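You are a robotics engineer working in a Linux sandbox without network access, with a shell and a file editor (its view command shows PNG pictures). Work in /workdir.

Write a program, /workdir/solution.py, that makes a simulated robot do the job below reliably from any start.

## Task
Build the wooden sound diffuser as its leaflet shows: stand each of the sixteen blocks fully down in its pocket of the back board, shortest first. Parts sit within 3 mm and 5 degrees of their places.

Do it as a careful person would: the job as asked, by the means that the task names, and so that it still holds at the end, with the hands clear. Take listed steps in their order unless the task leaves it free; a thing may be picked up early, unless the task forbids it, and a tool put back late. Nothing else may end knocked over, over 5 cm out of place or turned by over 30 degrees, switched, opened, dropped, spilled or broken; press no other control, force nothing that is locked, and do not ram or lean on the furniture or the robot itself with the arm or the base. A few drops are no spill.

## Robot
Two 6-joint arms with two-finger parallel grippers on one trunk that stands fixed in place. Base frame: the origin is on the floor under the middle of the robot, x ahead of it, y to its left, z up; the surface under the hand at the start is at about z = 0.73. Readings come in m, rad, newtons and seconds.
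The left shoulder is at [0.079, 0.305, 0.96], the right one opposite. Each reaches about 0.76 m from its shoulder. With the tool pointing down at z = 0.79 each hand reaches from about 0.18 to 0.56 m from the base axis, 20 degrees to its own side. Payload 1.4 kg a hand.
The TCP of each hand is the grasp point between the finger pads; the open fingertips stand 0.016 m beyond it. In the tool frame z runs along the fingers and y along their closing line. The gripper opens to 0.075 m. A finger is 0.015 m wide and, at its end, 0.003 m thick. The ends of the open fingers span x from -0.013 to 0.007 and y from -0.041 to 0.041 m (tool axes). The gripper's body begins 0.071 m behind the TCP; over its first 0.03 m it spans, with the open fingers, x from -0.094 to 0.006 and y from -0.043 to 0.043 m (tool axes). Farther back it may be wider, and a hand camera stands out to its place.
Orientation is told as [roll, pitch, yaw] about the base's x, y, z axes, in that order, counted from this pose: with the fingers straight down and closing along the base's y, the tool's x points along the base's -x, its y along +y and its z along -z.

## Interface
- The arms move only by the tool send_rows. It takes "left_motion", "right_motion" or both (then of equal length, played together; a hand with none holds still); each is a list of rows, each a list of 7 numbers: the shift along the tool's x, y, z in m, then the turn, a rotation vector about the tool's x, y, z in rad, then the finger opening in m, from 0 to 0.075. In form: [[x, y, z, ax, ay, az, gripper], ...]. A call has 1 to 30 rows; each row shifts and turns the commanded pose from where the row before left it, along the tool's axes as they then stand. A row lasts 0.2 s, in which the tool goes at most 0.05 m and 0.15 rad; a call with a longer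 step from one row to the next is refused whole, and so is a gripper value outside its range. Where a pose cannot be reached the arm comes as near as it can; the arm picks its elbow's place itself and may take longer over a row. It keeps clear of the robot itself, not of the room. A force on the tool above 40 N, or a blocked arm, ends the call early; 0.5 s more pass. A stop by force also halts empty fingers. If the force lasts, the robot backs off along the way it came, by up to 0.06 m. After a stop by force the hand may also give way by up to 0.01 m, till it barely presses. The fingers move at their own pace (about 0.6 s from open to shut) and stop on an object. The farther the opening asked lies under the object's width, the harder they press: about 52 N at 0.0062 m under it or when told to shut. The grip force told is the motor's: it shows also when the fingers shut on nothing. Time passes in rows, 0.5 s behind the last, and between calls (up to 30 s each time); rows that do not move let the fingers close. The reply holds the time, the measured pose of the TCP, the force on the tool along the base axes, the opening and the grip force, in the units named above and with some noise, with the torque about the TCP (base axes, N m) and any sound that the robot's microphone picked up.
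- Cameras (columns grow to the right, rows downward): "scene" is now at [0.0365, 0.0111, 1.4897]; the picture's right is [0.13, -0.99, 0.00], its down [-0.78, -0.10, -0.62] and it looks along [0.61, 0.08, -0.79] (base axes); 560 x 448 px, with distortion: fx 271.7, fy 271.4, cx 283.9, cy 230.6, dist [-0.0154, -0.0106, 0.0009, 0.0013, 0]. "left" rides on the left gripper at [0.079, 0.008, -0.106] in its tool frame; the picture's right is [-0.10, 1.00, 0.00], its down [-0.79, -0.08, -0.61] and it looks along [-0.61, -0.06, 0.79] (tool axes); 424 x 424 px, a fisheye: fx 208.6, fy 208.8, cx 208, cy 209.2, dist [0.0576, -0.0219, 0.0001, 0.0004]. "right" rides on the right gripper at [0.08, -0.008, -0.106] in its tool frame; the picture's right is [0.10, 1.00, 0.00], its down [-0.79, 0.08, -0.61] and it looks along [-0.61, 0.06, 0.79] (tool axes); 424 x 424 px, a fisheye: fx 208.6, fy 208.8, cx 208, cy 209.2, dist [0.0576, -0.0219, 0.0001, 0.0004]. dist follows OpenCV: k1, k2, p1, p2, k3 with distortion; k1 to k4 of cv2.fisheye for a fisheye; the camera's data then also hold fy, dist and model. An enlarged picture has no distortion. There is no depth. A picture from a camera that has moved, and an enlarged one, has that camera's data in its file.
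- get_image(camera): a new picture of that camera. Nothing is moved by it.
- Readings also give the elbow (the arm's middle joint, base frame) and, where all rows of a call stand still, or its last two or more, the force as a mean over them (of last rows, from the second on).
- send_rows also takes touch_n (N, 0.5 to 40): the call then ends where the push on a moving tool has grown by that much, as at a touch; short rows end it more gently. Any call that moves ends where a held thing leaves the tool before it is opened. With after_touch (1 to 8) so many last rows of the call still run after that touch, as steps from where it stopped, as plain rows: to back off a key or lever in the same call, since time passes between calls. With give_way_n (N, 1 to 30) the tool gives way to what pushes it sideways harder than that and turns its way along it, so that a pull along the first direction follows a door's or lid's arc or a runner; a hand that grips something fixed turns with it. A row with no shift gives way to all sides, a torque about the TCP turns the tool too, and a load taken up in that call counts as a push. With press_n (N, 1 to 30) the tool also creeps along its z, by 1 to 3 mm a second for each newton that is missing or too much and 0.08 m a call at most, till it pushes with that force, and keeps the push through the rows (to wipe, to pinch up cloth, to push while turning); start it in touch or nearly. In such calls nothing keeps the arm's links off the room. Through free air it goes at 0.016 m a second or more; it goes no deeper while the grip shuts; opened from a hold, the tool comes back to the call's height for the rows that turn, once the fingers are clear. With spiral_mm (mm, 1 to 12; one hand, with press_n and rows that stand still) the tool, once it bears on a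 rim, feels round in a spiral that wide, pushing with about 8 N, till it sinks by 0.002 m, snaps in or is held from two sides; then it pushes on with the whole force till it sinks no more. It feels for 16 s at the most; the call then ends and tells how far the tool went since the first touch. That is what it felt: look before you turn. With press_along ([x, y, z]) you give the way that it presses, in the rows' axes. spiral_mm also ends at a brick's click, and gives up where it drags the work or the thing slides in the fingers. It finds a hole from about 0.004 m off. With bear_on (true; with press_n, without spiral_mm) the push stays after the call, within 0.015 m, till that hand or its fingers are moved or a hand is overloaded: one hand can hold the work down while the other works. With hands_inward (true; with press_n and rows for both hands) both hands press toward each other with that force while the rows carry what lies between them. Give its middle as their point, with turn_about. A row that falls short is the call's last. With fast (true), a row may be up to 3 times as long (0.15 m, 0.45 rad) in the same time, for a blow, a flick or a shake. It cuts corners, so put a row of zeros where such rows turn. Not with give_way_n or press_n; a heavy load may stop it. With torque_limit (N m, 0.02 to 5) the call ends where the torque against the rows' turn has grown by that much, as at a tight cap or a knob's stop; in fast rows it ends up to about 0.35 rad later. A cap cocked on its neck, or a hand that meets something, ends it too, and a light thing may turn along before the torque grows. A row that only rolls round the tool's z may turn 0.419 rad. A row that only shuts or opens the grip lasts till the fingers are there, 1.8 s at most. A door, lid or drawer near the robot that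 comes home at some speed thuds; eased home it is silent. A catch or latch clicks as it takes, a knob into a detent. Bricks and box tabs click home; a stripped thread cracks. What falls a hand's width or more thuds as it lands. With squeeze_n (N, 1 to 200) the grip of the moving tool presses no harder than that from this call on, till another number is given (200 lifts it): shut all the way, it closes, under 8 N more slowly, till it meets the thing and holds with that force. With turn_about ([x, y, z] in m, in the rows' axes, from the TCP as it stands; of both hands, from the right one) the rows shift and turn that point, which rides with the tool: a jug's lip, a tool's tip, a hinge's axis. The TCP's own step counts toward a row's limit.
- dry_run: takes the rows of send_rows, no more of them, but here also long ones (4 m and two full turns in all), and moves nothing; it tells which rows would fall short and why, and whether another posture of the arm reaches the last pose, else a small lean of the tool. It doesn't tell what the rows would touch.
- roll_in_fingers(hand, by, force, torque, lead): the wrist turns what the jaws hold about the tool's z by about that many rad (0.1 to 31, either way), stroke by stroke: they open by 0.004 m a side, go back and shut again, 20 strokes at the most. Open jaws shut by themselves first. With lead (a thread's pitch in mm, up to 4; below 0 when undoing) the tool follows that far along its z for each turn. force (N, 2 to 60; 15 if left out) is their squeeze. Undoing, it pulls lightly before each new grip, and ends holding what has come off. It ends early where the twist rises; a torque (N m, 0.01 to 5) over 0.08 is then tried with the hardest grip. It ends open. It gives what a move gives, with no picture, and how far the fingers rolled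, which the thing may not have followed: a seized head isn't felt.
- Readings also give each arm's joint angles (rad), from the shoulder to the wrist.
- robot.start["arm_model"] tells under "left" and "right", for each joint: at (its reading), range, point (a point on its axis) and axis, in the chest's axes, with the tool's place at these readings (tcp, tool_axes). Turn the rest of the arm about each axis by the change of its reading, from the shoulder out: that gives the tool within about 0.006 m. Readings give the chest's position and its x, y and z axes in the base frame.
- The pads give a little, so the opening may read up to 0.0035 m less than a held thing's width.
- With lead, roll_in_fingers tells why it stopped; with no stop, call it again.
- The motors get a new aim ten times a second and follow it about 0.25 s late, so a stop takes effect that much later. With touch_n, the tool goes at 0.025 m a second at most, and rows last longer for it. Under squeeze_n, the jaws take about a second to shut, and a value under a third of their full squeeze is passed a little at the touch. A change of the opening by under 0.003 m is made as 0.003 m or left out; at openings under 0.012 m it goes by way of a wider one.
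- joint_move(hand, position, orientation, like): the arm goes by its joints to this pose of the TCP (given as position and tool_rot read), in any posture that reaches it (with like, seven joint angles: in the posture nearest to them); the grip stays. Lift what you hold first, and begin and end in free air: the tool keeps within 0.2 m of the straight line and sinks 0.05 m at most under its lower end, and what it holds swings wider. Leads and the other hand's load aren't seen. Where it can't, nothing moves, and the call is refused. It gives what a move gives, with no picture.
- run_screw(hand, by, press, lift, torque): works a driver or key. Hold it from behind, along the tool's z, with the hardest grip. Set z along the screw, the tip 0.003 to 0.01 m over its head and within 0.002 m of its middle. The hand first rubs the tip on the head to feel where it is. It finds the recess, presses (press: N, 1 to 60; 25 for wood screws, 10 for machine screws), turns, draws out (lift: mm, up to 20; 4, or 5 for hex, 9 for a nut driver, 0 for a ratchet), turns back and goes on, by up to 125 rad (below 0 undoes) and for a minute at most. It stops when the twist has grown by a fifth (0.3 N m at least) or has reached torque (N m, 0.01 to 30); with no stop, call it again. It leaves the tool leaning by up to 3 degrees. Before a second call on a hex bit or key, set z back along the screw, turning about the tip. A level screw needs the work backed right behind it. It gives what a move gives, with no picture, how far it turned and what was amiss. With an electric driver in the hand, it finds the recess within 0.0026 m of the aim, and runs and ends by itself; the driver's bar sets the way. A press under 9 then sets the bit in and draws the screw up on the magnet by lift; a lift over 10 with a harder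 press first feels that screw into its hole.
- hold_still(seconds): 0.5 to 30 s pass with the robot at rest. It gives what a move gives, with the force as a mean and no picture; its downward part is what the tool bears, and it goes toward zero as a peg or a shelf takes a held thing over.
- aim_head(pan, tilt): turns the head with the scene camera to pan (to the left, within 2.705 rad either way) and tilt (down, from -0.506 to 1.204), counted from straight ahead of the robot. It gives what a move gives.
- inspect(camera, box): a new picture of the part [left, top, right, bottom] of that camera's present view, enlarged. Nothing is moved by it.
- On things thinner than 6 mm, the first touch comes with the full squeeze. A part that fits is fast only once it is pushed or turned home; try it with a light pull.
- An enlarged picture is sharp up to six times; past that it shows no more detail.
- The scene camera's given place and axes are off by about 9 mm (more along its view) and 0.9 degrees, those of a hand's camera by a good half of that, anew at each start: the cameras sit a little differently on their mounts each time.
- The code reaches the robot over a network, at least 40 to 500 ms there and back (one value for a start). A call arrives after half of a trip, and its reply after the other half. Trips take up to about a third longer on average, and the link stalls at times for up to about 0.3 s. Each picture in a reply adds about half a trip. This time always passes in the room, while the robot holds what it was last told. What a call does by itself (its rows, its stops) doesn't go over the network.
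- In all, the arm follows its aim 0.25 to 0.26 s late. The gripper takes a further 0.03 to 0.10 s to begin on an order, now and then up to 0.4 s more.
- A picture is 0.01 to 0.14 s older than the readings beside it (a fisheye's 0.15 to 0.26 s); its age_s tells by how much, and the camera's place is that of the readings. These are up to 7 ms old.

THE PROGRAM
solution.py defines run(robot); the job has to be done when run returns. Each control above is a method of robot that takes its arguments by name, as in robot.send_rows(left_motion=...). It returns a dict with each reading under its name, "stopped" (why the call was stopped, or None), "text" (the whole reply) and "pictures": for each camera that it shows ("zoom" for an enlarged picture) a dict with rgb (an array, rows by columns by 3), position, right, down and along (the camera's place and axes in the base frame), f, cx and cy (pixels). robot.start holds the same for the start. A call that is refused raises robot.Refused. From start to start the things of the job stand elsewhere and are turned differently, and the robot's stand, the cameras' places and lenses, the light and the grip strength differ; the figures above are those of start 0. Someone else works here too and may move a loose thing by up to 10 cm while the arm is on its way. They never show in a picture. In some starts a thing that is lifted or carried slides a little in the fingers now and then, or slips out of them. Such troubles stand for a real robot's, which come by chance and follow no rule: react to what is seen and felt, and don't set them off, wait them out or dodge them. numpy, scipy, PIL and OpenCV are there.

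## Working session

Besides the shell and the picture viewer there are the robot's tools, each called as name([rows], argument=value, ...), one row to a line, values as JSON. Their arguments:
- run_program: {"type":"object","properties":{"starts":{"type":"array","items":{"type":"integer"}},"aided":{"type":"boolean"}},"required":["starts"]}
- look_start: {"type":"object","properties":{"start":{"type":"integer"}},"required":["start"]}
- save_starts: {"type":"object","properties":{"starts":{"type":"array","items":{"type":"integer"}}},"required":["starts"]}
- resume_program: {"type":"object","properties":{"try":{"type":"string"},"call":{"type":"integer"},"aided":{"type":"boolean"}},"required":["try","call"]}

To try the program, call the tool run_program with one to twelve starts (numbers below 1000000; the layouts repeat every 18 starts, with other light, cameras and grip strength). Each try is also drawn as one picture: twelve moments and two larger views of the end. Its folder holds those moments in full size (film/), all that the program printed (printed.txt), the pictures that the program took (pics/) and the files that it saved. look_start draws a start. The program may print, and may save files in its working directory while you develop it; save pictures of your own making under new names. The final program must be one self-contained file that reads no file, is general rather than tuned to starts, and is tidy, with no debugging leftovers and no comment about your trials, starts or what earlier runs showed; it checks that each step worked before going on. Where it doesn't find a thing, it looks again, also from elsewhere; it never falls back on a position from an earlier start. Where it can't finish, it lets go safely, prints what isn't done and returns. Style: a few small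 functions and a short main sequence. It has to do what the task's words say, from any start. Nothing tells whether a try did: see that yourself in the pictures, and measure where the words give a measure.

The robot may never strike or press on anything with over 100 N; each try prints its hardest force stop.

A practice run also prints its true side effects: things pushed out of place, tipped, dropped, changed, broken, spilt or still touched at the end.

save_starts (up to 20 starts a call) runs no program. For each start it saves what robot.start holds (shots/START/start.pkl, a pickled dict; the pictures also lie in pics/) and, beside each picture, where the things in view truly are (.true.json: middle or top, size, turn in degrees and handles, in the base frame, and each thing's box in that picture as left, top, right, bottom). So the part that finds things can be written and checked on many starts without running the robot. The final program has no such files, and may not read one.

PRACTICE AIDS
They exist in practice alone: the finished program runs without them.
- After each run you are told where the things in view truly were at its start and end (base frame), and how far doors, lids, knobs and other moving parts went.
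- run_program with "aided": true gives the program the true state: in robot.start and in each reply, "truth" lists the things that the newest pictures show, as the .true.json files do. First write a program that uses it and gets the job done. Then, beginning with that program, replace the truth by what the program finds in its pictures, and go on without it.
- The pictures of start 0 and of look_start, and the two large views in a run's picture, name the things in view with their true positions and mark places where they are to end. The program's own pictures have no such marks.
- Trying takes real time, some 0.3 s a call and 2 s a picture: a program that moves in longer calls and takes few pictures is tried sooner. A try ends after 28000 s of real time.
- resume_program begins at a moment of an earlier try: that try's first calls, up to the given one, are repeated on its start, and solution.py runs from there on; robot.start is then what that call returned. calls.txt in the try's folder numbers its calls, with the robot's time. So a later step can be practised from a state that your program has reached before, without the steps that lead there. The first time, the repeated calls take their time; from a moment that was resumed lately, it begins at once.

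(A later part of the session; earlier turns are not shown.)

```bash
cd /workdir && wc -l src/*.py && cat src/a_geom.py src/b_view.py
```

```text
  112 src/a_geom.py
  169 src/b_view.py
  208 src/c_things.py
  158 src/d_world.py
  205 src/e_arm.py
  218 src/f_plan.py
  151 src/g_look.py
  173 src/h_act.py
   55 src/z_main.py
 1449 total
"""Builds the skyline diffuser: sixteen blocks, shortest first, into the pockets that the leaflet shows."""
import copy
import functools
import itertools
from collections import namedtuple

import cv2
import numpy as np
from numpy.linalg import inv, norm
from scipy.optimize import linear_sum_assignment
from scipy.spatial.transform import Rotation

NAMES = ("pale", "orange", "teal", "dark")
HEIGHTS = (0.03, 0.05, 0.07, 0.09)
WIDTH, PITCH, POCKET, BOARD_HALF, POCKET_DEPTH = 0.04, 0.045, 0.041, 0.104, 0.0125
TABLE, RIM, CHAMFER = 0.73, 0.758, 0.0015


class Mishap(Exception):
    """A step has not worked; the table has to be looked at anew."""


# ---------------------------------------------------------------- geometry

def frame(shift=(0, 0, 0), turn=(0, 0, 0)):
    """Poses (4 x 4, broadcast) from shifts and rotation vectors."""
    shift, turn = np.broadcast_arrays(np.array(shift, float), np.array(turn, float))
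    pose = np.tile(np.eye(4), shift.shape[:-1] + (1, 1))
    pose[..., :3, :3] = Rotation.from_rotvec(turn.reshape(-1, 3).copy()).as_matrix().reshape(shift.shape + (3,))
    pose[..., :3, 3] = shift
    return pose


def twist(pose):
    return np.r_[pose[:3, 3], Rotation.from_matrix(pose[:3, :3]).as_rotvec()]


def apply(pose, points):
    """Every pose applied to every point."""
    moved = points.reshape(-1, 3) @ np.swapaxes(pose[..., :3, :3], -1, -2) + pose[..., None, :3, 3]
    return moved.reshape(pose.shape[:-2] + points.shape)


def grid(*axes):
    return np.stack(np.meshgrid(*axes, indexing="ij"), -1).reshape(-1, len(axes))


def yawed(angles):
    return frame(turn=np.multiply.outer(angles, (0, 0, 1)))


def square(centre, half):
    corners = np.array([(-1, -1, 0), (1, -1, 0), (1, 1, 0), (-1, 1, 0)]) * half + centre
    return np.stack([corners, np.roll(corners, -1, 0)], 1)


def pieces(edges, count):
    """Cuts each edge into short pieces."""
    t = ((np.arange(count)[:, None] + (0.15, 0.85)) / count)[..., None]
    return (edges[:, None, None, 0] * (1 - t) + edges[:, None, None, 1] * t).reshape(-1, 2, 3)


def raised(poses, rise):
    return frame(np.multiply.outer(rise, (0, 0, 1))) @ poses


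Box = namedtuple("Box", "pose half")
CORNERS = grid((-1, 1), (-1, 1), (-1, 1))
CUBE_EDGES = np.array([(a, b) for a, b in itertools.combinations(CORNERS, 2) if (a != b).sum() == 1])
DOWN = frame(turn=(0, np.pi, 0))
QUARTERS = yawed(np.arange(4) * np.pi / 2)
POCKETS = grid(np.linspace(1.5, -1.5, 4) * PITCH, np.linspace(1.5, -1.5, 4) * PITCH, [0])
RIM_EDGES = np.concatenate([pieces(square(centre, POCKET / 2), 3) for centre in POCKETS]
                           + [pieces(square(0, BOARD_HALF), 12)])
RIM_SIGNS = np.r_[np.ones(192), np.zeros(48)]
PLATE_EDGE, PLATE_TOP, PLATE_UNDERSIDE = 0.162, 0.86, 0.79
ROBOT_PLATE = Box(frame((PLATE_EDGE - 0.2, 0, PLATE_TOP - 0.2)), np.array((0.2, 0.4, 0.2)))
CELL, MAP_CORNER, MAP_SHAPE = 0.002, np.array((0.1, -0.6)), (400, 520)


def grown(boxes, margin):
    return [Box(box.pose, box.half + margin) for box in boxes]


def inside(points, box):
    return (abs(apply(inv(box.pose), points)) < box.half).all(-1)


def disc(radius):
    return cv2.getStructuringElement(cv2.MORPH_ELLIPSE, (2 * int(radius) + 1,) * 2)


def cell_of(points):
    """The cells of a height map that lie under these points."""
    cells = np.clip(np.rint((points[..., :2] - MAP_CORNER) / CELL).astype(np.int32), 0, np.int32(MAP_SHAPE) - 1)
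    return cells[..., 0], cells[..., 1]


def stamp(heights, boxes):
    """Raises a height map to the tops of these boxes."""
    for box in boxes:
        for axis in np.nonzero(abs(box.pose[2, :3]) > 0.05)[0]:
            spans = [np.linspace(-half, half, int(1600 * half) + 2) for half in box.half]
            spans[axis] = [np.sign(box.pose[2, axis]) * box.half[axis]]
            points = apply(box.pose, grid(*spans))
            np.maximum.at(heights, cell_of(points), points[:, 2])
    return heights


def shortfall(points, heights):
    """How far each set of points would have to rise to lie above a height map."""
    return (heights[cell_of(points)] - points[..., 2]).max(-1)


# ---------------------------------------------------------------- pictures

class View:
    """An enlarged picture with its camera's pose. The gains take the camera's cast out of its colours."""

    def __init__(self, picture, gains=1):
        rgb = cv2.GaussianBlur(picture["rgb"].astype(np.float32), (0, 0), 0.7)
        root = np.sqrt(rgb + 10)
        self.rgb, self.tone = rgb * np.float32(gains), 3 * root - 2 * root.mean(2, keepdims=True)
        self.focal, self.centre = picture["f"], np.array((picture["cx"], picture["cy"]))
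        axes = Rotation.from_matrix(np.column_stack([picture[key] for key in ("right", "down", "along")]))
        self.pose = frame(picture["position"], axes.as_rotvec())

    def pixels(self, points):
        seen = apply(inv(self.pose), points)
        return self.centre + self.focal * seen[..., :2] / np.maximum(seen[..., 2:], 0.01)

    def sample(self, image, pixels):
        spots = pixels.reshape(-1, 2).astype(np.float32)
        padded = np.resize(spots, (len(spots) // 512 + 1, 512, 2))
        values = cv2.remap(image, padded, None, cv2.INTER_LINEAR, borderMode=cv2.BORDER_CONSTANT)
        return values.reshape(-1, *image.shape[2:])[:len(spots)].reshape(pixels.shape[:-1] + image.shape[2:])

    def colours(self, points):
        return self.sample(self.rgb, self.pixels(points))

    def blank(self, image, boxes):
        """Clears the image where these boxes show."""
        for box in boxes:
            corners = apply(box.pose, CORNERS * (box.half + 0.002))
            if apply(inv(self.pose), corners)[:, 2].min() > 0.01:
                cv2.fillConvexPoly(image, cv2.convexHull(self.pixels(corners).clip(-9999, 9999).astype(np.int32)), 0)
        return image

    def shows(self, points, boxes=()):
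        """Which points lie in the picture and behind none of the boxes."""
        pixels = self.pixels(points)
        shown = ((pixels > 3) & (pixels < np.array(self.rgb.shape[1::-1]) - 4)).all(-1)
        for box in boxes:
            back = inv(box.pose)
            eye = apply(back, self.pose[:3, 3])
            ray = apply(back, points) - eye + 1e-9
            one, other = (-box.half - eye) / ray, (box.half - eye) / ray
            enters, leaves = np.minimum(one, other).max(-1), np.maximum(one, other).min(-1)
            shown &= (enters > leaves) | (enters > 1) | (leaves < 0)
        return shown

    def scale(self, point):
        """Pixels to a metre at that point."""
        return self.focal / norm(point - self.pose[:3, 3])

    def change(self, before):
        """How much each part of a fixed camera's picture has changed, from 0 to 1."""
        change = self.tone - before.tone
        change -= cv2.GaussianBlur(change, (0, 0), 0.035 * self.focal)
        return np.minimum(norm(change, axis=2) / 3, 1)

    def scan(self, edges, poses, blur, weights=1.0, boxes=()):
        """How well the picture's edges run along the model's, for each of many poses."""
        gx, gy = (cv2.Sobel(self.tone, -1, *order, scale=0.125) for order in ((1, 0), (0, 1)))
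        field = np.dstack([(gx * gx - gy * gy).sum(2), (2 * gx * gy).sum(2)])
        field /= (gx * gx + gy * gy).sum(2, keepdims=True) + 0.15
        field = cv2.GaussianBlur(self.blank(field, boxes), (0, 0), blur * self.scale(poses[:, :3, 3].mean(0)))
        scores = []
        for part in np.array_split(poses, len(poses) * len(edges) // 200000 + 1):
            ends = self.pixels(apply(part, edges))
            along = (ends[:, :, 1] - ends[:, :, 0]) @ (1, 1j) + 1e-6
            scores.append(-(self.sample(field, ends.mean(2)) @ (1, 1j) * along.conj() / along).real)
        return (np.concatenate(scores) * weights).mean(1)

    def measure(self, edges, signs, reach):
        """The normal of each piece of edge, the nearest edge in the picture and its strength."""
        ends = self.pixels(edges)
        along = ends[:, 1] - ends[:, 0]
        normal = along[:, ::-1] * (-1, 1) / (norm(along, axis=1, keepdims=True) + 1e-9)
        steps = np.arange(-int(reach) - 3, int(reach) + 4)
        line = ends[:, None, 0] + np.linspace(0, 1, 7)[:, None] * along[:, None]
        profile = self.sample(self.tone, line[:, :, None] + steps[:, None] * normal[:, None, None]).mean(1)
        slope = profile[:, 2:] - profile[:, :-2]
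        strength = norm(slope, axis=2) * np.where(slope.sum(2) * signs[:, None] >= 0, 1, 0.1)
        before, middle, after, steps = strength[:, :-2], strength[:, 1:-1], strength[:, 2:], steps[2:-2]
        merit = ((middle >= before) & (middle > after)) * np.minimum(middle, 1.5 + 0.2 * middle)
        best = np.arange(len(edges)), (merit * np.exp(-1.4 * (steps / reach) ** 2)).argmax(1)
        bend = np.minimum(before + after - 2 * middle, -1e-6)
        offset = steps[best[1]] + np.clip(0.5 * (before - after) / bend, -0.5, 0.5)[best]
        return normal, ends.mean(1) + offset[:, None] * normal, merit[best]

    def fit(self, edges, pose, slack, reach, signs=0):
        """Draws the model's edges onto the picture's. Gives its pose and which of the pieces agree."""
        if not len(edges):
            return pose, np.zeros(0, bool)
        guess, middles, prior = pose, edges.mean(1), np.diag(1 / np.square(slack))
        for span in np.geomspace(max(reach * self.scale(apply(pose, middles.mean(0))), 2), 2, 5):
            normal, target, strength = self.measure(apply(pose, edges), signs + np.zeros(len(edges)), span)
            for _ in range(3):
                to_camera = inv(self.pose) @ pose
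                seen = apply(to_camera, middles)
                miss = ((target - self.pixels(apply(pose, middles))) * normal).sum(1)
                rate = np.c_[normal, -(normal * seen[:, :2]).sum(1) / seen[:, 2]] * self.focal / seen[:, 2:]
                rate = rate @ to_camera[:3, :3]
                rate = np.c_[rate, np.cross(middles, rate)]
                weight = np.minimum(strength, 1) ** 2 / ((span / 4) ** 2 + miss ** 2 / 2)
                step = np.linalg.solve(rate.T * weight @ rate + prior,
                                       rate.T @ (weight * miss) + prior @ twist(inv(pose) @ guess))
                pose = pose @ frame(step[:3], step[3:])
        return pose, (abs(miss) < 0.8 + 0.0003 * self.focal / seen[:, 2]) & (strength > 0.35)

    def locate(self, edges, poses, slack, reach, signs=0, boxes=()):
        """The pose in which a model fits best, from a coarse set of poses, and its share of agreeing edges."""
        fits = []
        for pose in poses[np.argsort(-self.scan(edges, poses, reach / 3))[:6]]:
            shown = self.shows(apply(pose, edges), boxes).all(1)
            pose, agree = self.fit(edges[shown], pose, slack, reach, (signs + np.zeros(len(edges)))[shown])
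            fits.append((pose, agree.sum() / max(len(agree), len(edges) / 2)))
        return max(fits, key=lambda fit: fit[1])

    def register(self, edges, signs, centre, spread):
        """Corrects the camera's pose by edges whose place is known, if the picture bears them out."""
        if len(edges) < 12:
            return False
        shifts = np.linspace(-spread, spread, 2 * int(spread / 0.003) + 1)
        poses = frame(centre + grid(shifts, shifts, (-spread / 2, 0, spread / 2)))
        pose, score = self.locate(edges - centre, poses, np.repeat((0.004, 0.012), 3), min(spread, 0.006), signs)
        self.score = score  #DBG
        if score > 0.4:
            self.pose = frame(centre) @ inv(pose) @ self.pose
        return score > 0.4


class Camera:
    """A camera whose pose is known as its eye."""

    def __init__(self, robot, name):
        self.robot, self.name, self.lens, self.gains = robot, name, robot.start["pictures"][name], 1

    def picture(self, target, size):
        """An enlarged picture, so many pixels to each side of a point."""
        x, y, z = apply(inv(self.eye), np.array(target))
        spread = 1 / z if self.name == "scene" else np.arctan2(np.hypot(x, y), z) / np.hypot(x, y)
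        middle = (self.lens["cx"], self.lens["cy"]) + self.lens["f"] * spread * np.array((x, y))
        full = np.array(self.lens["rgb"].shape[1::-1])
        half = size * full / full[0]
        middle = np.clip(middle, half, full - half)
        reply = self.robot.inspect(camera=self.name, box=[int(edge) for edge in np.r_[middle - half, middle + half]])
        keep(self.name, reply)  #DBG
        view = View(reply["pictures"]["zoom"], self.gains)
        view.pose = self.eye
        return view

    def close_up(self, target):
        return self.picture(target, np.clip(0.11 * self.lens["f"] / norm(target - self.eye[:3, 3]), 48, 150))


class Head(Camera):
    """The scene camera. It keeps the last picture in which every block was accounted for."""

    def __init__(self, robot):
        super().__init__(robot, "scene")
        self.eye, self.before = None, None

    def aim(self, pan, tilt):
        self.robot.aim_head(pan=pan, tilt=tilt)
        self.eye = View(self.robot.get_image(camera="scene")["pictures"]["scene"]).pose


def placings(xs, ys, z, yaws):
    return (frame(grid(xs, ys, [z]))[:, None] @ yawed(yaws)).reshape(-1, 4, 4)
```

```bash
cd /workdir && cat src/c_things.py src/d_world.py
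```

```text
# ---------------------------------------------------------------- board and leaflet in pictures

WOOD = np.array((140, 115, 76))
SHEET = frame(turn=(0, -np.pi / 3, 0))
SHEET_HALF = np.array((0.15, 0.212, 0.002))
MAP_MIDDLE, MAP_PITCH = np.array((0.066, -0.126, 0)), 0.0206
INKS = np.array([(0, 0.1, 0.55), (0.5, 0.25, 0.1), (-0.6, -0.15, 0), (0.1, -0.2, -0.65)])


def tints(rgb):
    """How red, how yellow and how light each colour is."""
    r, g, b = np.moveaxis(np.log(rgb + 8), -1, 0)
    return r - g, g - b, (r + g + b) / 3


def balance(view, board):
    """The gains that give the board's border its usual colour."""
    border = apply(board, pieces(square(0, 0.096), 12).mean(1))
    return WOOD / np.median(view.colours(border[view.shows(border)]), axis=0)


def find_board(view, near, spread, yaws):
    """The board's pose in the picture, or None."""
    xs, ys = (np.arange(-spread, spread, 0.009) + middle for middle in near)
    slack = (0.01, 0.01, 0.02, 0.03, 0.03, 0.1)
    pose, score = view.locate(RIM_EDGES, placings(xs, ys, RIM, yaws), slack, 0.01, RIM_SIGNS)
    return pose if score > 0.7 else None


def label_in_front(view, board):
    """The board's pose with the edge that bears the red label toward -x."""
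    red = tints(view.colours(apply(board @ QUARTERS, grid([-0.113], np.linspace(-0.05, 0.05, 21), [-0.012]))))[0]
    return board @ QUARTERS[((red > 0.45).mean(1) + (0.3, 0, 0, 0)).argmax()]


def find_leaflet(view, board):
    """The leaflet that leans behind the board, as a thin box, or None."""
    rim = square((1, 0, 0), 1) * SHEET_HALF
    cells = [square(MAP_MIDDLE + centre * MAP_PITCH / PITCH, MAP_PITCH / 2) for centre in POCKETS]
    edges = apply(SHEET, np.concatenate([pieces(rim, 16), *cells]))
    poses = placings(board[0, 3] + np.arange(0.12, 0.36, 0.008), board[1, 3] + np.arange(-0.2, 0.2, 0.008),
                     TABLE, np.arange(-0.3, 0.3, 0.04))
    pose, score = view.locate(edges, poses, (0.01, 0.01, 0.005, 1e-5, 0.01, 0.15), 0.008)
    return Box(pose @ SHEET @ frame((SHEET_HALF[0], 0, 0)), SHEET_HALF) if score > 0.5 else None


def read_map(view, leaflet, boxes):
    """The kind of block for each pocket, as the leaflet's view from above shows it, or None."""
    spots = POCKETS[:, None] * MAP_PITCH / PITCH + grid(*[np.linspace(-0.006, 0.006, 4)] * 2, [0])
    spots = apply(leaflet.pose, spots + MAP_MIDDLE - (SHEET_HALF[0], 0, 0))
    shown = view.shows(spots, grown(boxes, 0.002))
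    seen = shown.any(1)
    if seen.sum() < 15:
        return None
    cells = (np.array(tints(view.colours(spots))) * shown).sum(2).T / np.maximum(shown.sum(1), 1)[:, None]
    cost = norm((cells - cells[seen].mean(0))[:, None] - INKS, axis=2) * seen[:, None]
    kinds = linear_sum_assignment(cost.repeat(4, axis=1))[1] // 4
    return list(kinds) if (cost[range(16), kinds] <= cost.min(1)).all() else None


# ---------------------------------------------------------------- blocks in pictures

Block = namedtuple("Block", "pose half kind")
Sighting = namedtuple("Sighting", "block score shown")
BLOCK_PIECES, BLOCK_SIDES = pieces(CUBE_EDGES, 4), np.repeat(CUBE_EDGES.mean(1), 4, axis=0)
BLOCK_SKIN = np.concatenate([np.roll(grid((-1, 1), (-0.6, 0, 0.6), (-0.6, 0, 0.6)), i, 1) for i in range(3)])
BLOCK_SHELL = np.array([point for point in grid(*[np.linspace(-1, 1, 7)] * 3) if abs(point).max() == 1])
UPRIGHT = yawed(np.radians(np.arange(0, 90, 10)))
LYING = yawed(np.radians(np.arange(0, 180, 10))) @ frame(turn=(np.pi / 2, 0, 0))
TUMBLED = np.concatenate([yawed(yaw) @ frame(turn=(tilt, 0, 0)) @ yawed(np.arange(7) * np.pi / 14)
                          for tilt in np.linspace(0, np.pi / 2, 8)
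                          for yaw in np.linspace(0, 2 * np.pi, int(28 * np.sin(tilt)) + 1, endpoint=False)])


def make_block(kind, pose):
    return Block(pose, np.array((WIDTH, WIDTH, HEIGHTS[kind])) / 2, kind)


def on_table(block):
    """The block laid flat on the table, on the face that is lowest now."""
    up = block.pose[:3, :3] @ np.eye(3)[abs(block.pose[2, :3]).argmax()]
    pose = frame(turn=Rotation.align_vectors([(0, 0, np.sign(up[2]))], [up])[0].as_rotvec()) @ block.pose
    pose[:3, 3] = *block.pose[:2, 3], TABLE + abs(pose[2, :3]) @ block.half
    return block._replace(pose=pose)


def apart(block, other):
    """How far the corners of a block are from those of another."""
    return norm(apply(other.pose - block.pose, CORNERS * block.half), axis=1).max()


def is_flat(block, within=0.001):
    return apart(block, on_table(block)) < within


def coloured(rgb, kind):
    red, yellow, light = tints(rgb)
    return [(abs(red - 0.14) < 0.2) & (abs(yellow - 0.34) < 0.3) & (light > 3.4),
            (red > 0.3) & (yellow > 0.25) & (yellow + 0.7 * light > 3.3),
            red < -0.1,
            (red > 0.55 * yellow) & (yellow < 0.65) & (light < 4.7)][kind]


def outline(view, block, boxes):
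    """The pieces of a block's chamfered edges that should be in view."""
    beyond = (BLOCK_SIDES * apply(inv(block.pose), view.pose[:3, 3]) - block.half) * abs(BLOCK_SIDES)
    faces = beyond > 0
    insets = np.where(faces.sum(1, keepdims=True) == 2, 0.5, faces == (beyond.sum(1, keepdims=True) > -CHAMFER))
    edges = (BLOCK_PIECES * block.half - CHAMFER * (insets * BLOCK_SIDES)[:, None])[faces.any(1)]
    return edges[view.shows(apply(block.pose, edges), boxes).all(1)]


def refit(view, block, boxes, slack=None):
    """The block as the picture shows it, how well it agrees and how much of it is in view. A flat one stays flat."""
    flat, up = is_flat(block), abs(block.pose[2, :3]) > 0.9
    if slack is None:
        slack = np.r_[0.005 * ~up, 0.15 * up] + 1e-5 if flat else np.repeat((0.005, 0.1), 3)
    for span in (0.005, 0.002):
        pose, agree = view.fit(outline(view, block, boxes), block.pose, slack, span)
        block = block._replace(pose=pose)
    top = apply(pose, BLOCK_SKIN[np.trunc(BLOCK_SKIN) @ pose[2, :3] > 0.57] * block.half)
    shown = view.shows(top, boxes)
    colour = coloured(view.colours(top[shown]), block.kind).sum() / max(shown.sum(), 1)
    return Sighting(on_table(block) if flat else block, agree.sum() / (len(agree) + 3) * min(colour / 0.75, 1),
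                    min(len(agree) / 32, shown.mean()))


def refit_widely(view, block, boxes):
    """The same for a block that may be a finger's width from where it was thought to be."""
    steps = np.linspace(-0.012, 0.012, 9)
    stances = yawed(np.linspace(-0.2, 0.2, 5)) @ frame(-block.pose[:3, 3]) @ block.pose
    poses = ranked(view, block.kind, block.pose[:3, 3] + grid(steps, steps, [0]), stances, [], 0.002)
    return max((refit(view, block._replace(pose=pose), boxes) for pose in poses[:6]), key=lambda fit: fit.score)


def ranked(view, kind, spots, stances, boxes, blur):
    """All poses of a block at these spots, the likeliest first."""
    poses, half = (frame(spots)[:, None] @ stances).reshape(-1, 4, 4), make_block(kind, None).half
    if not len(poses):
        return poses
    eyes = ((view.pose[:3, 3] - poses[:, None, :3, 3]) @ poses[:, :3, :3])
    facing = (CUBE_EDGES.mean(1) * eyes > half).any(-1).repeat(2, axis=1)
    return poses[np.argsort(-view.scan(pieces(CUBE_EDGES, 2) * half, poses, blur, facing, boxes))]


def convincing(sighting, boxes, overlap):
    body = apply(sighting.block.pose, BLOCK_SHELL * (sighting.block.half - overlap))
    return sighting.score > 0.67 and sighting.shown > 0.55 and not any(inside(body, box).any() for box in boxes)


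def search_flat(view, kind, stances, area, boxes, count):
    """Up to so many blocks of a kind that rest flat on the table."""
    rise = abs(stances[0, 2, :3]) @ make_block(kind, None).half
    spots = grid(np.arange(*area[0], 0.003), np.arange(*area[1], 0.003), [TABLE + rise])
    probes = spots[:, None] + grid((-0.01, 0.01), (-0.01, 0.01), [rise])
    right = coloured(view.colours(probes), kind)
    spots, probes, right = (array[right.any(1)] for array in (spots, probes, right))
    shown = view.shows(probes, boxes)
    keep = (right & shown).any(1) & (right | ~shown).all(1)
    for box in grown(boxes, 0.012):
        keep &= ~inside(spots - (0, 0, rise - 0.014), box)
    poses, found = ranked(view, kind, spots[keep], stances, boxes, 0.0015), []
    for _ in range(count + 10):
        if len(poses):
            others = boxes + [sighting.block for sighting in found]
            sighting = refit(view, make_block(kind, poses[0]), others)
            good = convincing(sighting, others, 0.002)
            found += [sighting] * bool(good)
            poses = poses[norm(poses[:, :2, 3] - poses[0, :2, 3], axis=1) > (0.03 if good else 0.008)]
    return sorted(found, key=lambda sighting: -sighting.score)[:count]


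def settle(view, block, boxes, relief):
    """Slides a tumbled block along the line of sight till it rests on something, and fits it there."""
    ray = block.pose[:3, 3] - view.pose[:3, 3]
    poses = frame(np.outer(np.linspace(0.06, -0.06, 61), ray)) @ block.pose
    sunk = shortfall(apply(poses, BLOCK_SHELL * (block.half - 0.002)), relief)
    block = block._replace(pose=poses[np.maximum(sunk, -0.002).argmin()])
    free = refit(view, block, boxes, np.repeat((0.001, 0.1), 3))
    flat = refit(view, on_table(free.block), boxes)
    return flat if is_flat(free.block, 0.008) and flat.score > free.score - 0.1 else free


def search_tumbled(view, kind, spot, boxes, relief):
    """The best fit of a block in any pose near a spot."""
    steps = np.linspace(-0.018, 0.018, 9)
    spots = spot + grid(steps, steps, [0]) @ view.pose[:3, :3].T
    poses = ranked(view, kind, spots[coloured(view.colours(spots), kind)], TUMBLED, [], 0.002)
    fits = sorted((refit(view, make_block(kind, pose), boxes) for pose in poses[:30]), key=lambda fit: -fit.score)
    return [settle(view, fit.block, boxes, relief) for fit in fits[:4]]


def suspects(view, kind, area, boxes, relief, before=None):
    """Spots at which a kind's colour shows and no known thing does; for a fixed camera, where the picture changed."""
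    sign, scale = view.blank(np.float32(coloured(view.rgb, kind)), boxes), view.scale((0.42, 0, TABLE))
    if before is not None:
        sign *= view.change(before)
    spots = grid(np.arange(*area[0], 0.004), np.arange(*area[1], 0.004), [0.02])
    spots[:, 2] += cv2.blur(relief, (15, 15))[cell_of(spots)]
    strength = view.sample(cv2.GaussianBlur(sign, (0, 0), 0.014 * scale), view.pixels(spots))
    strength *= view.shows(spots, [ROBOT_PLATE])
    for _ in range(8):
        if strength.max() > 0.12:
            spot = spots[strength.argmax()]
            strength[norm(view.pixels(spots) - view.pixels(spot), axis=1) < 0.03 * view.scale(spot)] = 0
            yield spot


# ---------------------------------------------------------------- what is known of the table

MARGINS = np.array((0.002, 0.004, 0.006, 0.008, 0.012, 0.016))
FITTINGS = [Box(frame((x, y, TABLE - RIM)), np.array((0.022, 0.022, 0.01)))
            for x, y in grid((-0.113, 0.095), (-0.095, 0.095))]
FITTINGS.append(Box(frame((-0.112, 0, TABLE - RIM)), np.array((0.01, BOARD_HALF, 0.016))))
SEATED_SLACK = (0.001, 0.001, 0.002, 0.01, 0.01, 0.02)


def hull(spots):
    """A map of the cells that lie between these spots."""
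    return cv2.fillConvexPoly(np.zeros(MAP_SHAPE, np.uint8), cv2.convexHull(np.c_[cell_of(np.array(spots))[::-1]]), 1)


def clutter_heights(view, world):
    """A height map of the strange things around the kit, from how far their shapes reach up in the picture."""
    red, yellow, light = (tint - usual for tint, usual in zip(tints(view.rgb), tints(WOOD)))
    odd = ((yellow < -0.17 - 0.25 * np.maximum(light, 0)) | (red - 0.55 * yellow > 0.25)).astype(np.uint8)
    scale = view.scale(world.board[:3, 3])
    odd = cv2.morphologyEx(odd, cv2.MORPH_CLOSE, disc(0.004 * scale))
    small = view.blank(cv2.morphologyEx(odd, cv2.MORPH_TOPHAT, disc(0.035 * scale)), grown(world.boxes(), 0.004))
    small = cv2.dilate(cv2.erode(small, disc(0.004 * scale)), disc(0.007 * scale))
    cells = grid(*(MAP_CORNER[i] + CELL * np.arange(MAP_SHAPE[i]) for i in range(2)), [TABLE])
    heights, gaps = np.zeros(len(cells), np.float32), np.zeros(len(cells))
    for rise in np.arange(0, 0.14, 0.005):
        pixels = view.pixels(cells + (0, 0, rise))
        filled = (view.sample(small, pixels) > 0) | (view.sample(odd, pixels) * heights > 0.03)
        gaps += 0.005 * ~filled
        heights[filled & (gaps < 0.036)] = rise
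    kit = hull([block.pose[:2, 3] for block in world.loose] + [world.board[:2, 3], (0.1, -0.3), (0.1, 0.3)])
    return TABLE + heights.reshape(MAP_SHAPE) * (cv2.dilate(kit, disc(0.035 / CELL)) == 0)


class World:
    """The board, the leaflet and the blocks, in a frame in which the board lies level."""

    def __init__(self, board, leaflet):
        self.board, self.leaflet = board, leaflet
        self.slab = Box(board @ frame((0, 0, -0.0145)), np.array((BOARD_HALF, BOARD_HALF, 0.014)))
        self.loose, self.lost, self.seated, self.trusted, self.pattern = [], [], {}, set(), None
        self.area = board[:2, 3, None] + (-0.4, 0.4)  # where blocks are sought
        self.field, self.sought = None, None  # where blocks may be set down; what was last sought in vain
        self.ground = stamp(np.full(MAP_SHAPE, TABLE, np.float32),
                            [self.slab, leaflet] + [Box(board @ box.pose, box.half) for box in FITTINGS])
        self.ground[cell_of(apply(board, POCKETS[:, None] + grid(*[np.linspace(-0.02, 0.02, 31)] * 2, [0])))] \
            = RIM - POCKET_DEPTH

    def blocks(self, but=None):
        return [block for block in [*self.seated.values(), *self.loose] if block is not but]

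    def boxes(self, but=None):
        return [self.slab, self.leaflet, ROBOT_PLATE] + self.blocks(but)

    def point(self, offset):
        return self.board[:3, 3] + offset

    def forget(self, block):
        self.loose = [other for other in self.loose if other is not block]

    def lose(self, block):
        dbg("LOST", NAMES[block.kind], block.pose[:3, 3])  #DBG
        self.forget(block)
        self.lost.append(block)

    def phantoms(self):
        """Things that were twice taken for a block and were none."""
        return [one for one, other in itertools.combinations(self.lost, 2) if norm((one.pose - other.pose)[:, 3]) < 0.02]

    def lacking(self):
        """How many blocks of each kind are not accounted for."""
        return {kind: count for kind in (3, 2, 1, 0) if (count := 4 - sum(b.kind == kind for b in self.blocks())) > 0}

    def vacant(self, kind):
        return [pocket for pocket in range(16) if self.pattern[pocket] == kind and pocket not in self.seated]

    def seat(self, pocket):
        """The block that belongs in a pocket, as it stands there."""
        kind = self.pattern[pocket]
        return make_block(kind, self.board @ frame(POCKETS[pocket] + (0, 0, HEIGHTS[kind] / 2 - POCKET_DEPTH)))

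    def relief(self, but=None):
        return stamp(self.ground.copy(), self.blocks(but))

    def terrain(self, but=None):
        """Height maps of all that stands on the table, widened by each of the margins."""
        relief = self.relief(but)
        return np.array([cv2.dilate(relief, disc(margin / CELL + 0.5)) for margin in MARGINS])

    def landmarks(self, view, hiding):
        """The known edges that should be in view, and their signs."""
        rims = apply(self.board, RIM_EDGES)
        shown = view.shows(rims, self.boxes()[1:] + hiding).all(1)
        edges = np.concatenate([rims[shown]] + [apply(block.pose, outline(view, block, self.boxes(block) + hiding))
                                                for block in self.blocks()])
        return edges, np.r_[RIM_SIGNS[shown], np.zeros(len(edges) - shown.sum())]

    def follow(self, view, blocks, hiding, within=0):
        """Fits those of these blocks anew that are in view and off by so much. Gives the ones that seem to be gone."""
        gone = []
        for block in list(blocks):
            boxes = self.boxes(block) + hiding
            if len(outline(view, block, boxes)) < 18:
                continue
            again, least = refit(view, block, boxes), 0.5
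            if again.score < least:
                again, least = refit_widely(view, block, boxes), 0.67
            if not is_flat(block):
                again = settle(view, again.block, boxes, self.relief(block))
            if again.shown > 0.55 and again.score < least:
                dbg("doubt", NAMES[block.kind], block.pose[:3, 3], "%.2f %.2f" % again[1:])  #DBG
                gone.append(block)
            elif again.shown > 0.55 and apart(again.block, block) > within:
                self.forget(block)
                self.loose.append(again.block)
        return gone

    def verdict(self, view, pocket, hiding):
        """1 if the picture shows the right block fully down in a pocket, -1 if it shows that it isn't, else 0."""
        seat = self.seated.get(pocket) or self.seat(pocket)
        seen = refit(view, seat, self.boxes(seat) + hiding, SEATED_SLACK)
        tops = [apply(block.pose, block.half * (0, 0, 1)) for block in (seat, seen.block)]
        shift = norm(view.pixels(tops[0]) - view.pixels(tops[1])) / view.scale(tops[0])
        _LAST.setdefault("review", []).append("%d:%.2f/%.2f/%.1f" % (pocket, seen.score, seen.shown, shift * 1e3))  #DBG
        if seen.shown < 0.4:
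            return 0
        return 1 if seen.score > 0.6 and shift < 0.003 else -1 if seen.score < 0.3 or shift > 0.0045 else 0

    def search(self, view, hiding, stances=UPRIGHT):
        """Looks for missing blocks that rest flat on the table."""
        for kind, count in self.lacking().items():
            boxes = self.boxes() + self.phantoms() + hiding
            self.loose += [found.block for found in search_flat(view, kind, stances, self.area, boxes, count)]

    def admit(self, block):
        """Takes in a block that was found, as loose unless it stands in a pocket of its kind."""
        dbg("FOUND", NAMES[block.kind], block.pose[:3, 3], block.pose[2, :3])  #DBG
        for pocket in self.vacant(block.kind):
            if norm((block.pose - self.seat(pocket).pose)[:3, 3]) < 0.005 and abs(block.pose[2, 2]) > 0.997:
                self.seated[pocket] = self.seat(pocket)
                return
        self.loose.append(block)

    def search_fallen(self, camera, view, hiding, before=None):
        """Looks for missing blocks in any pose, with a close-up of each suspect spot."""
        for kind in [kind for kind, count in self.lacking().items() for _ in range(count)]:
            relief, boxes, fits = self.relief(), self.boxes() + self.phantoms() + hiding, []
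            for spot in suspects(view, kind, self.area, boxes[1:], relief, before):
                close = camera.close_up(spot)
                fits += [fit for fit in search_tumbled(close, kind, spot, boxes, relief)
                         if convincing(fit, self.blocks() + self.phantoms(), 0.004)]
                dbg("suspect", NAMES[kind], spot, [round(fit.score, 2) for fit in fits])  #DBG
                if any(fit.score > 0.8 for fit in fits):
                    break
            if fits:
                self.admit(max(fits, key=lambda fit: fit.score).block)
                show(close, self)  #DBG
```

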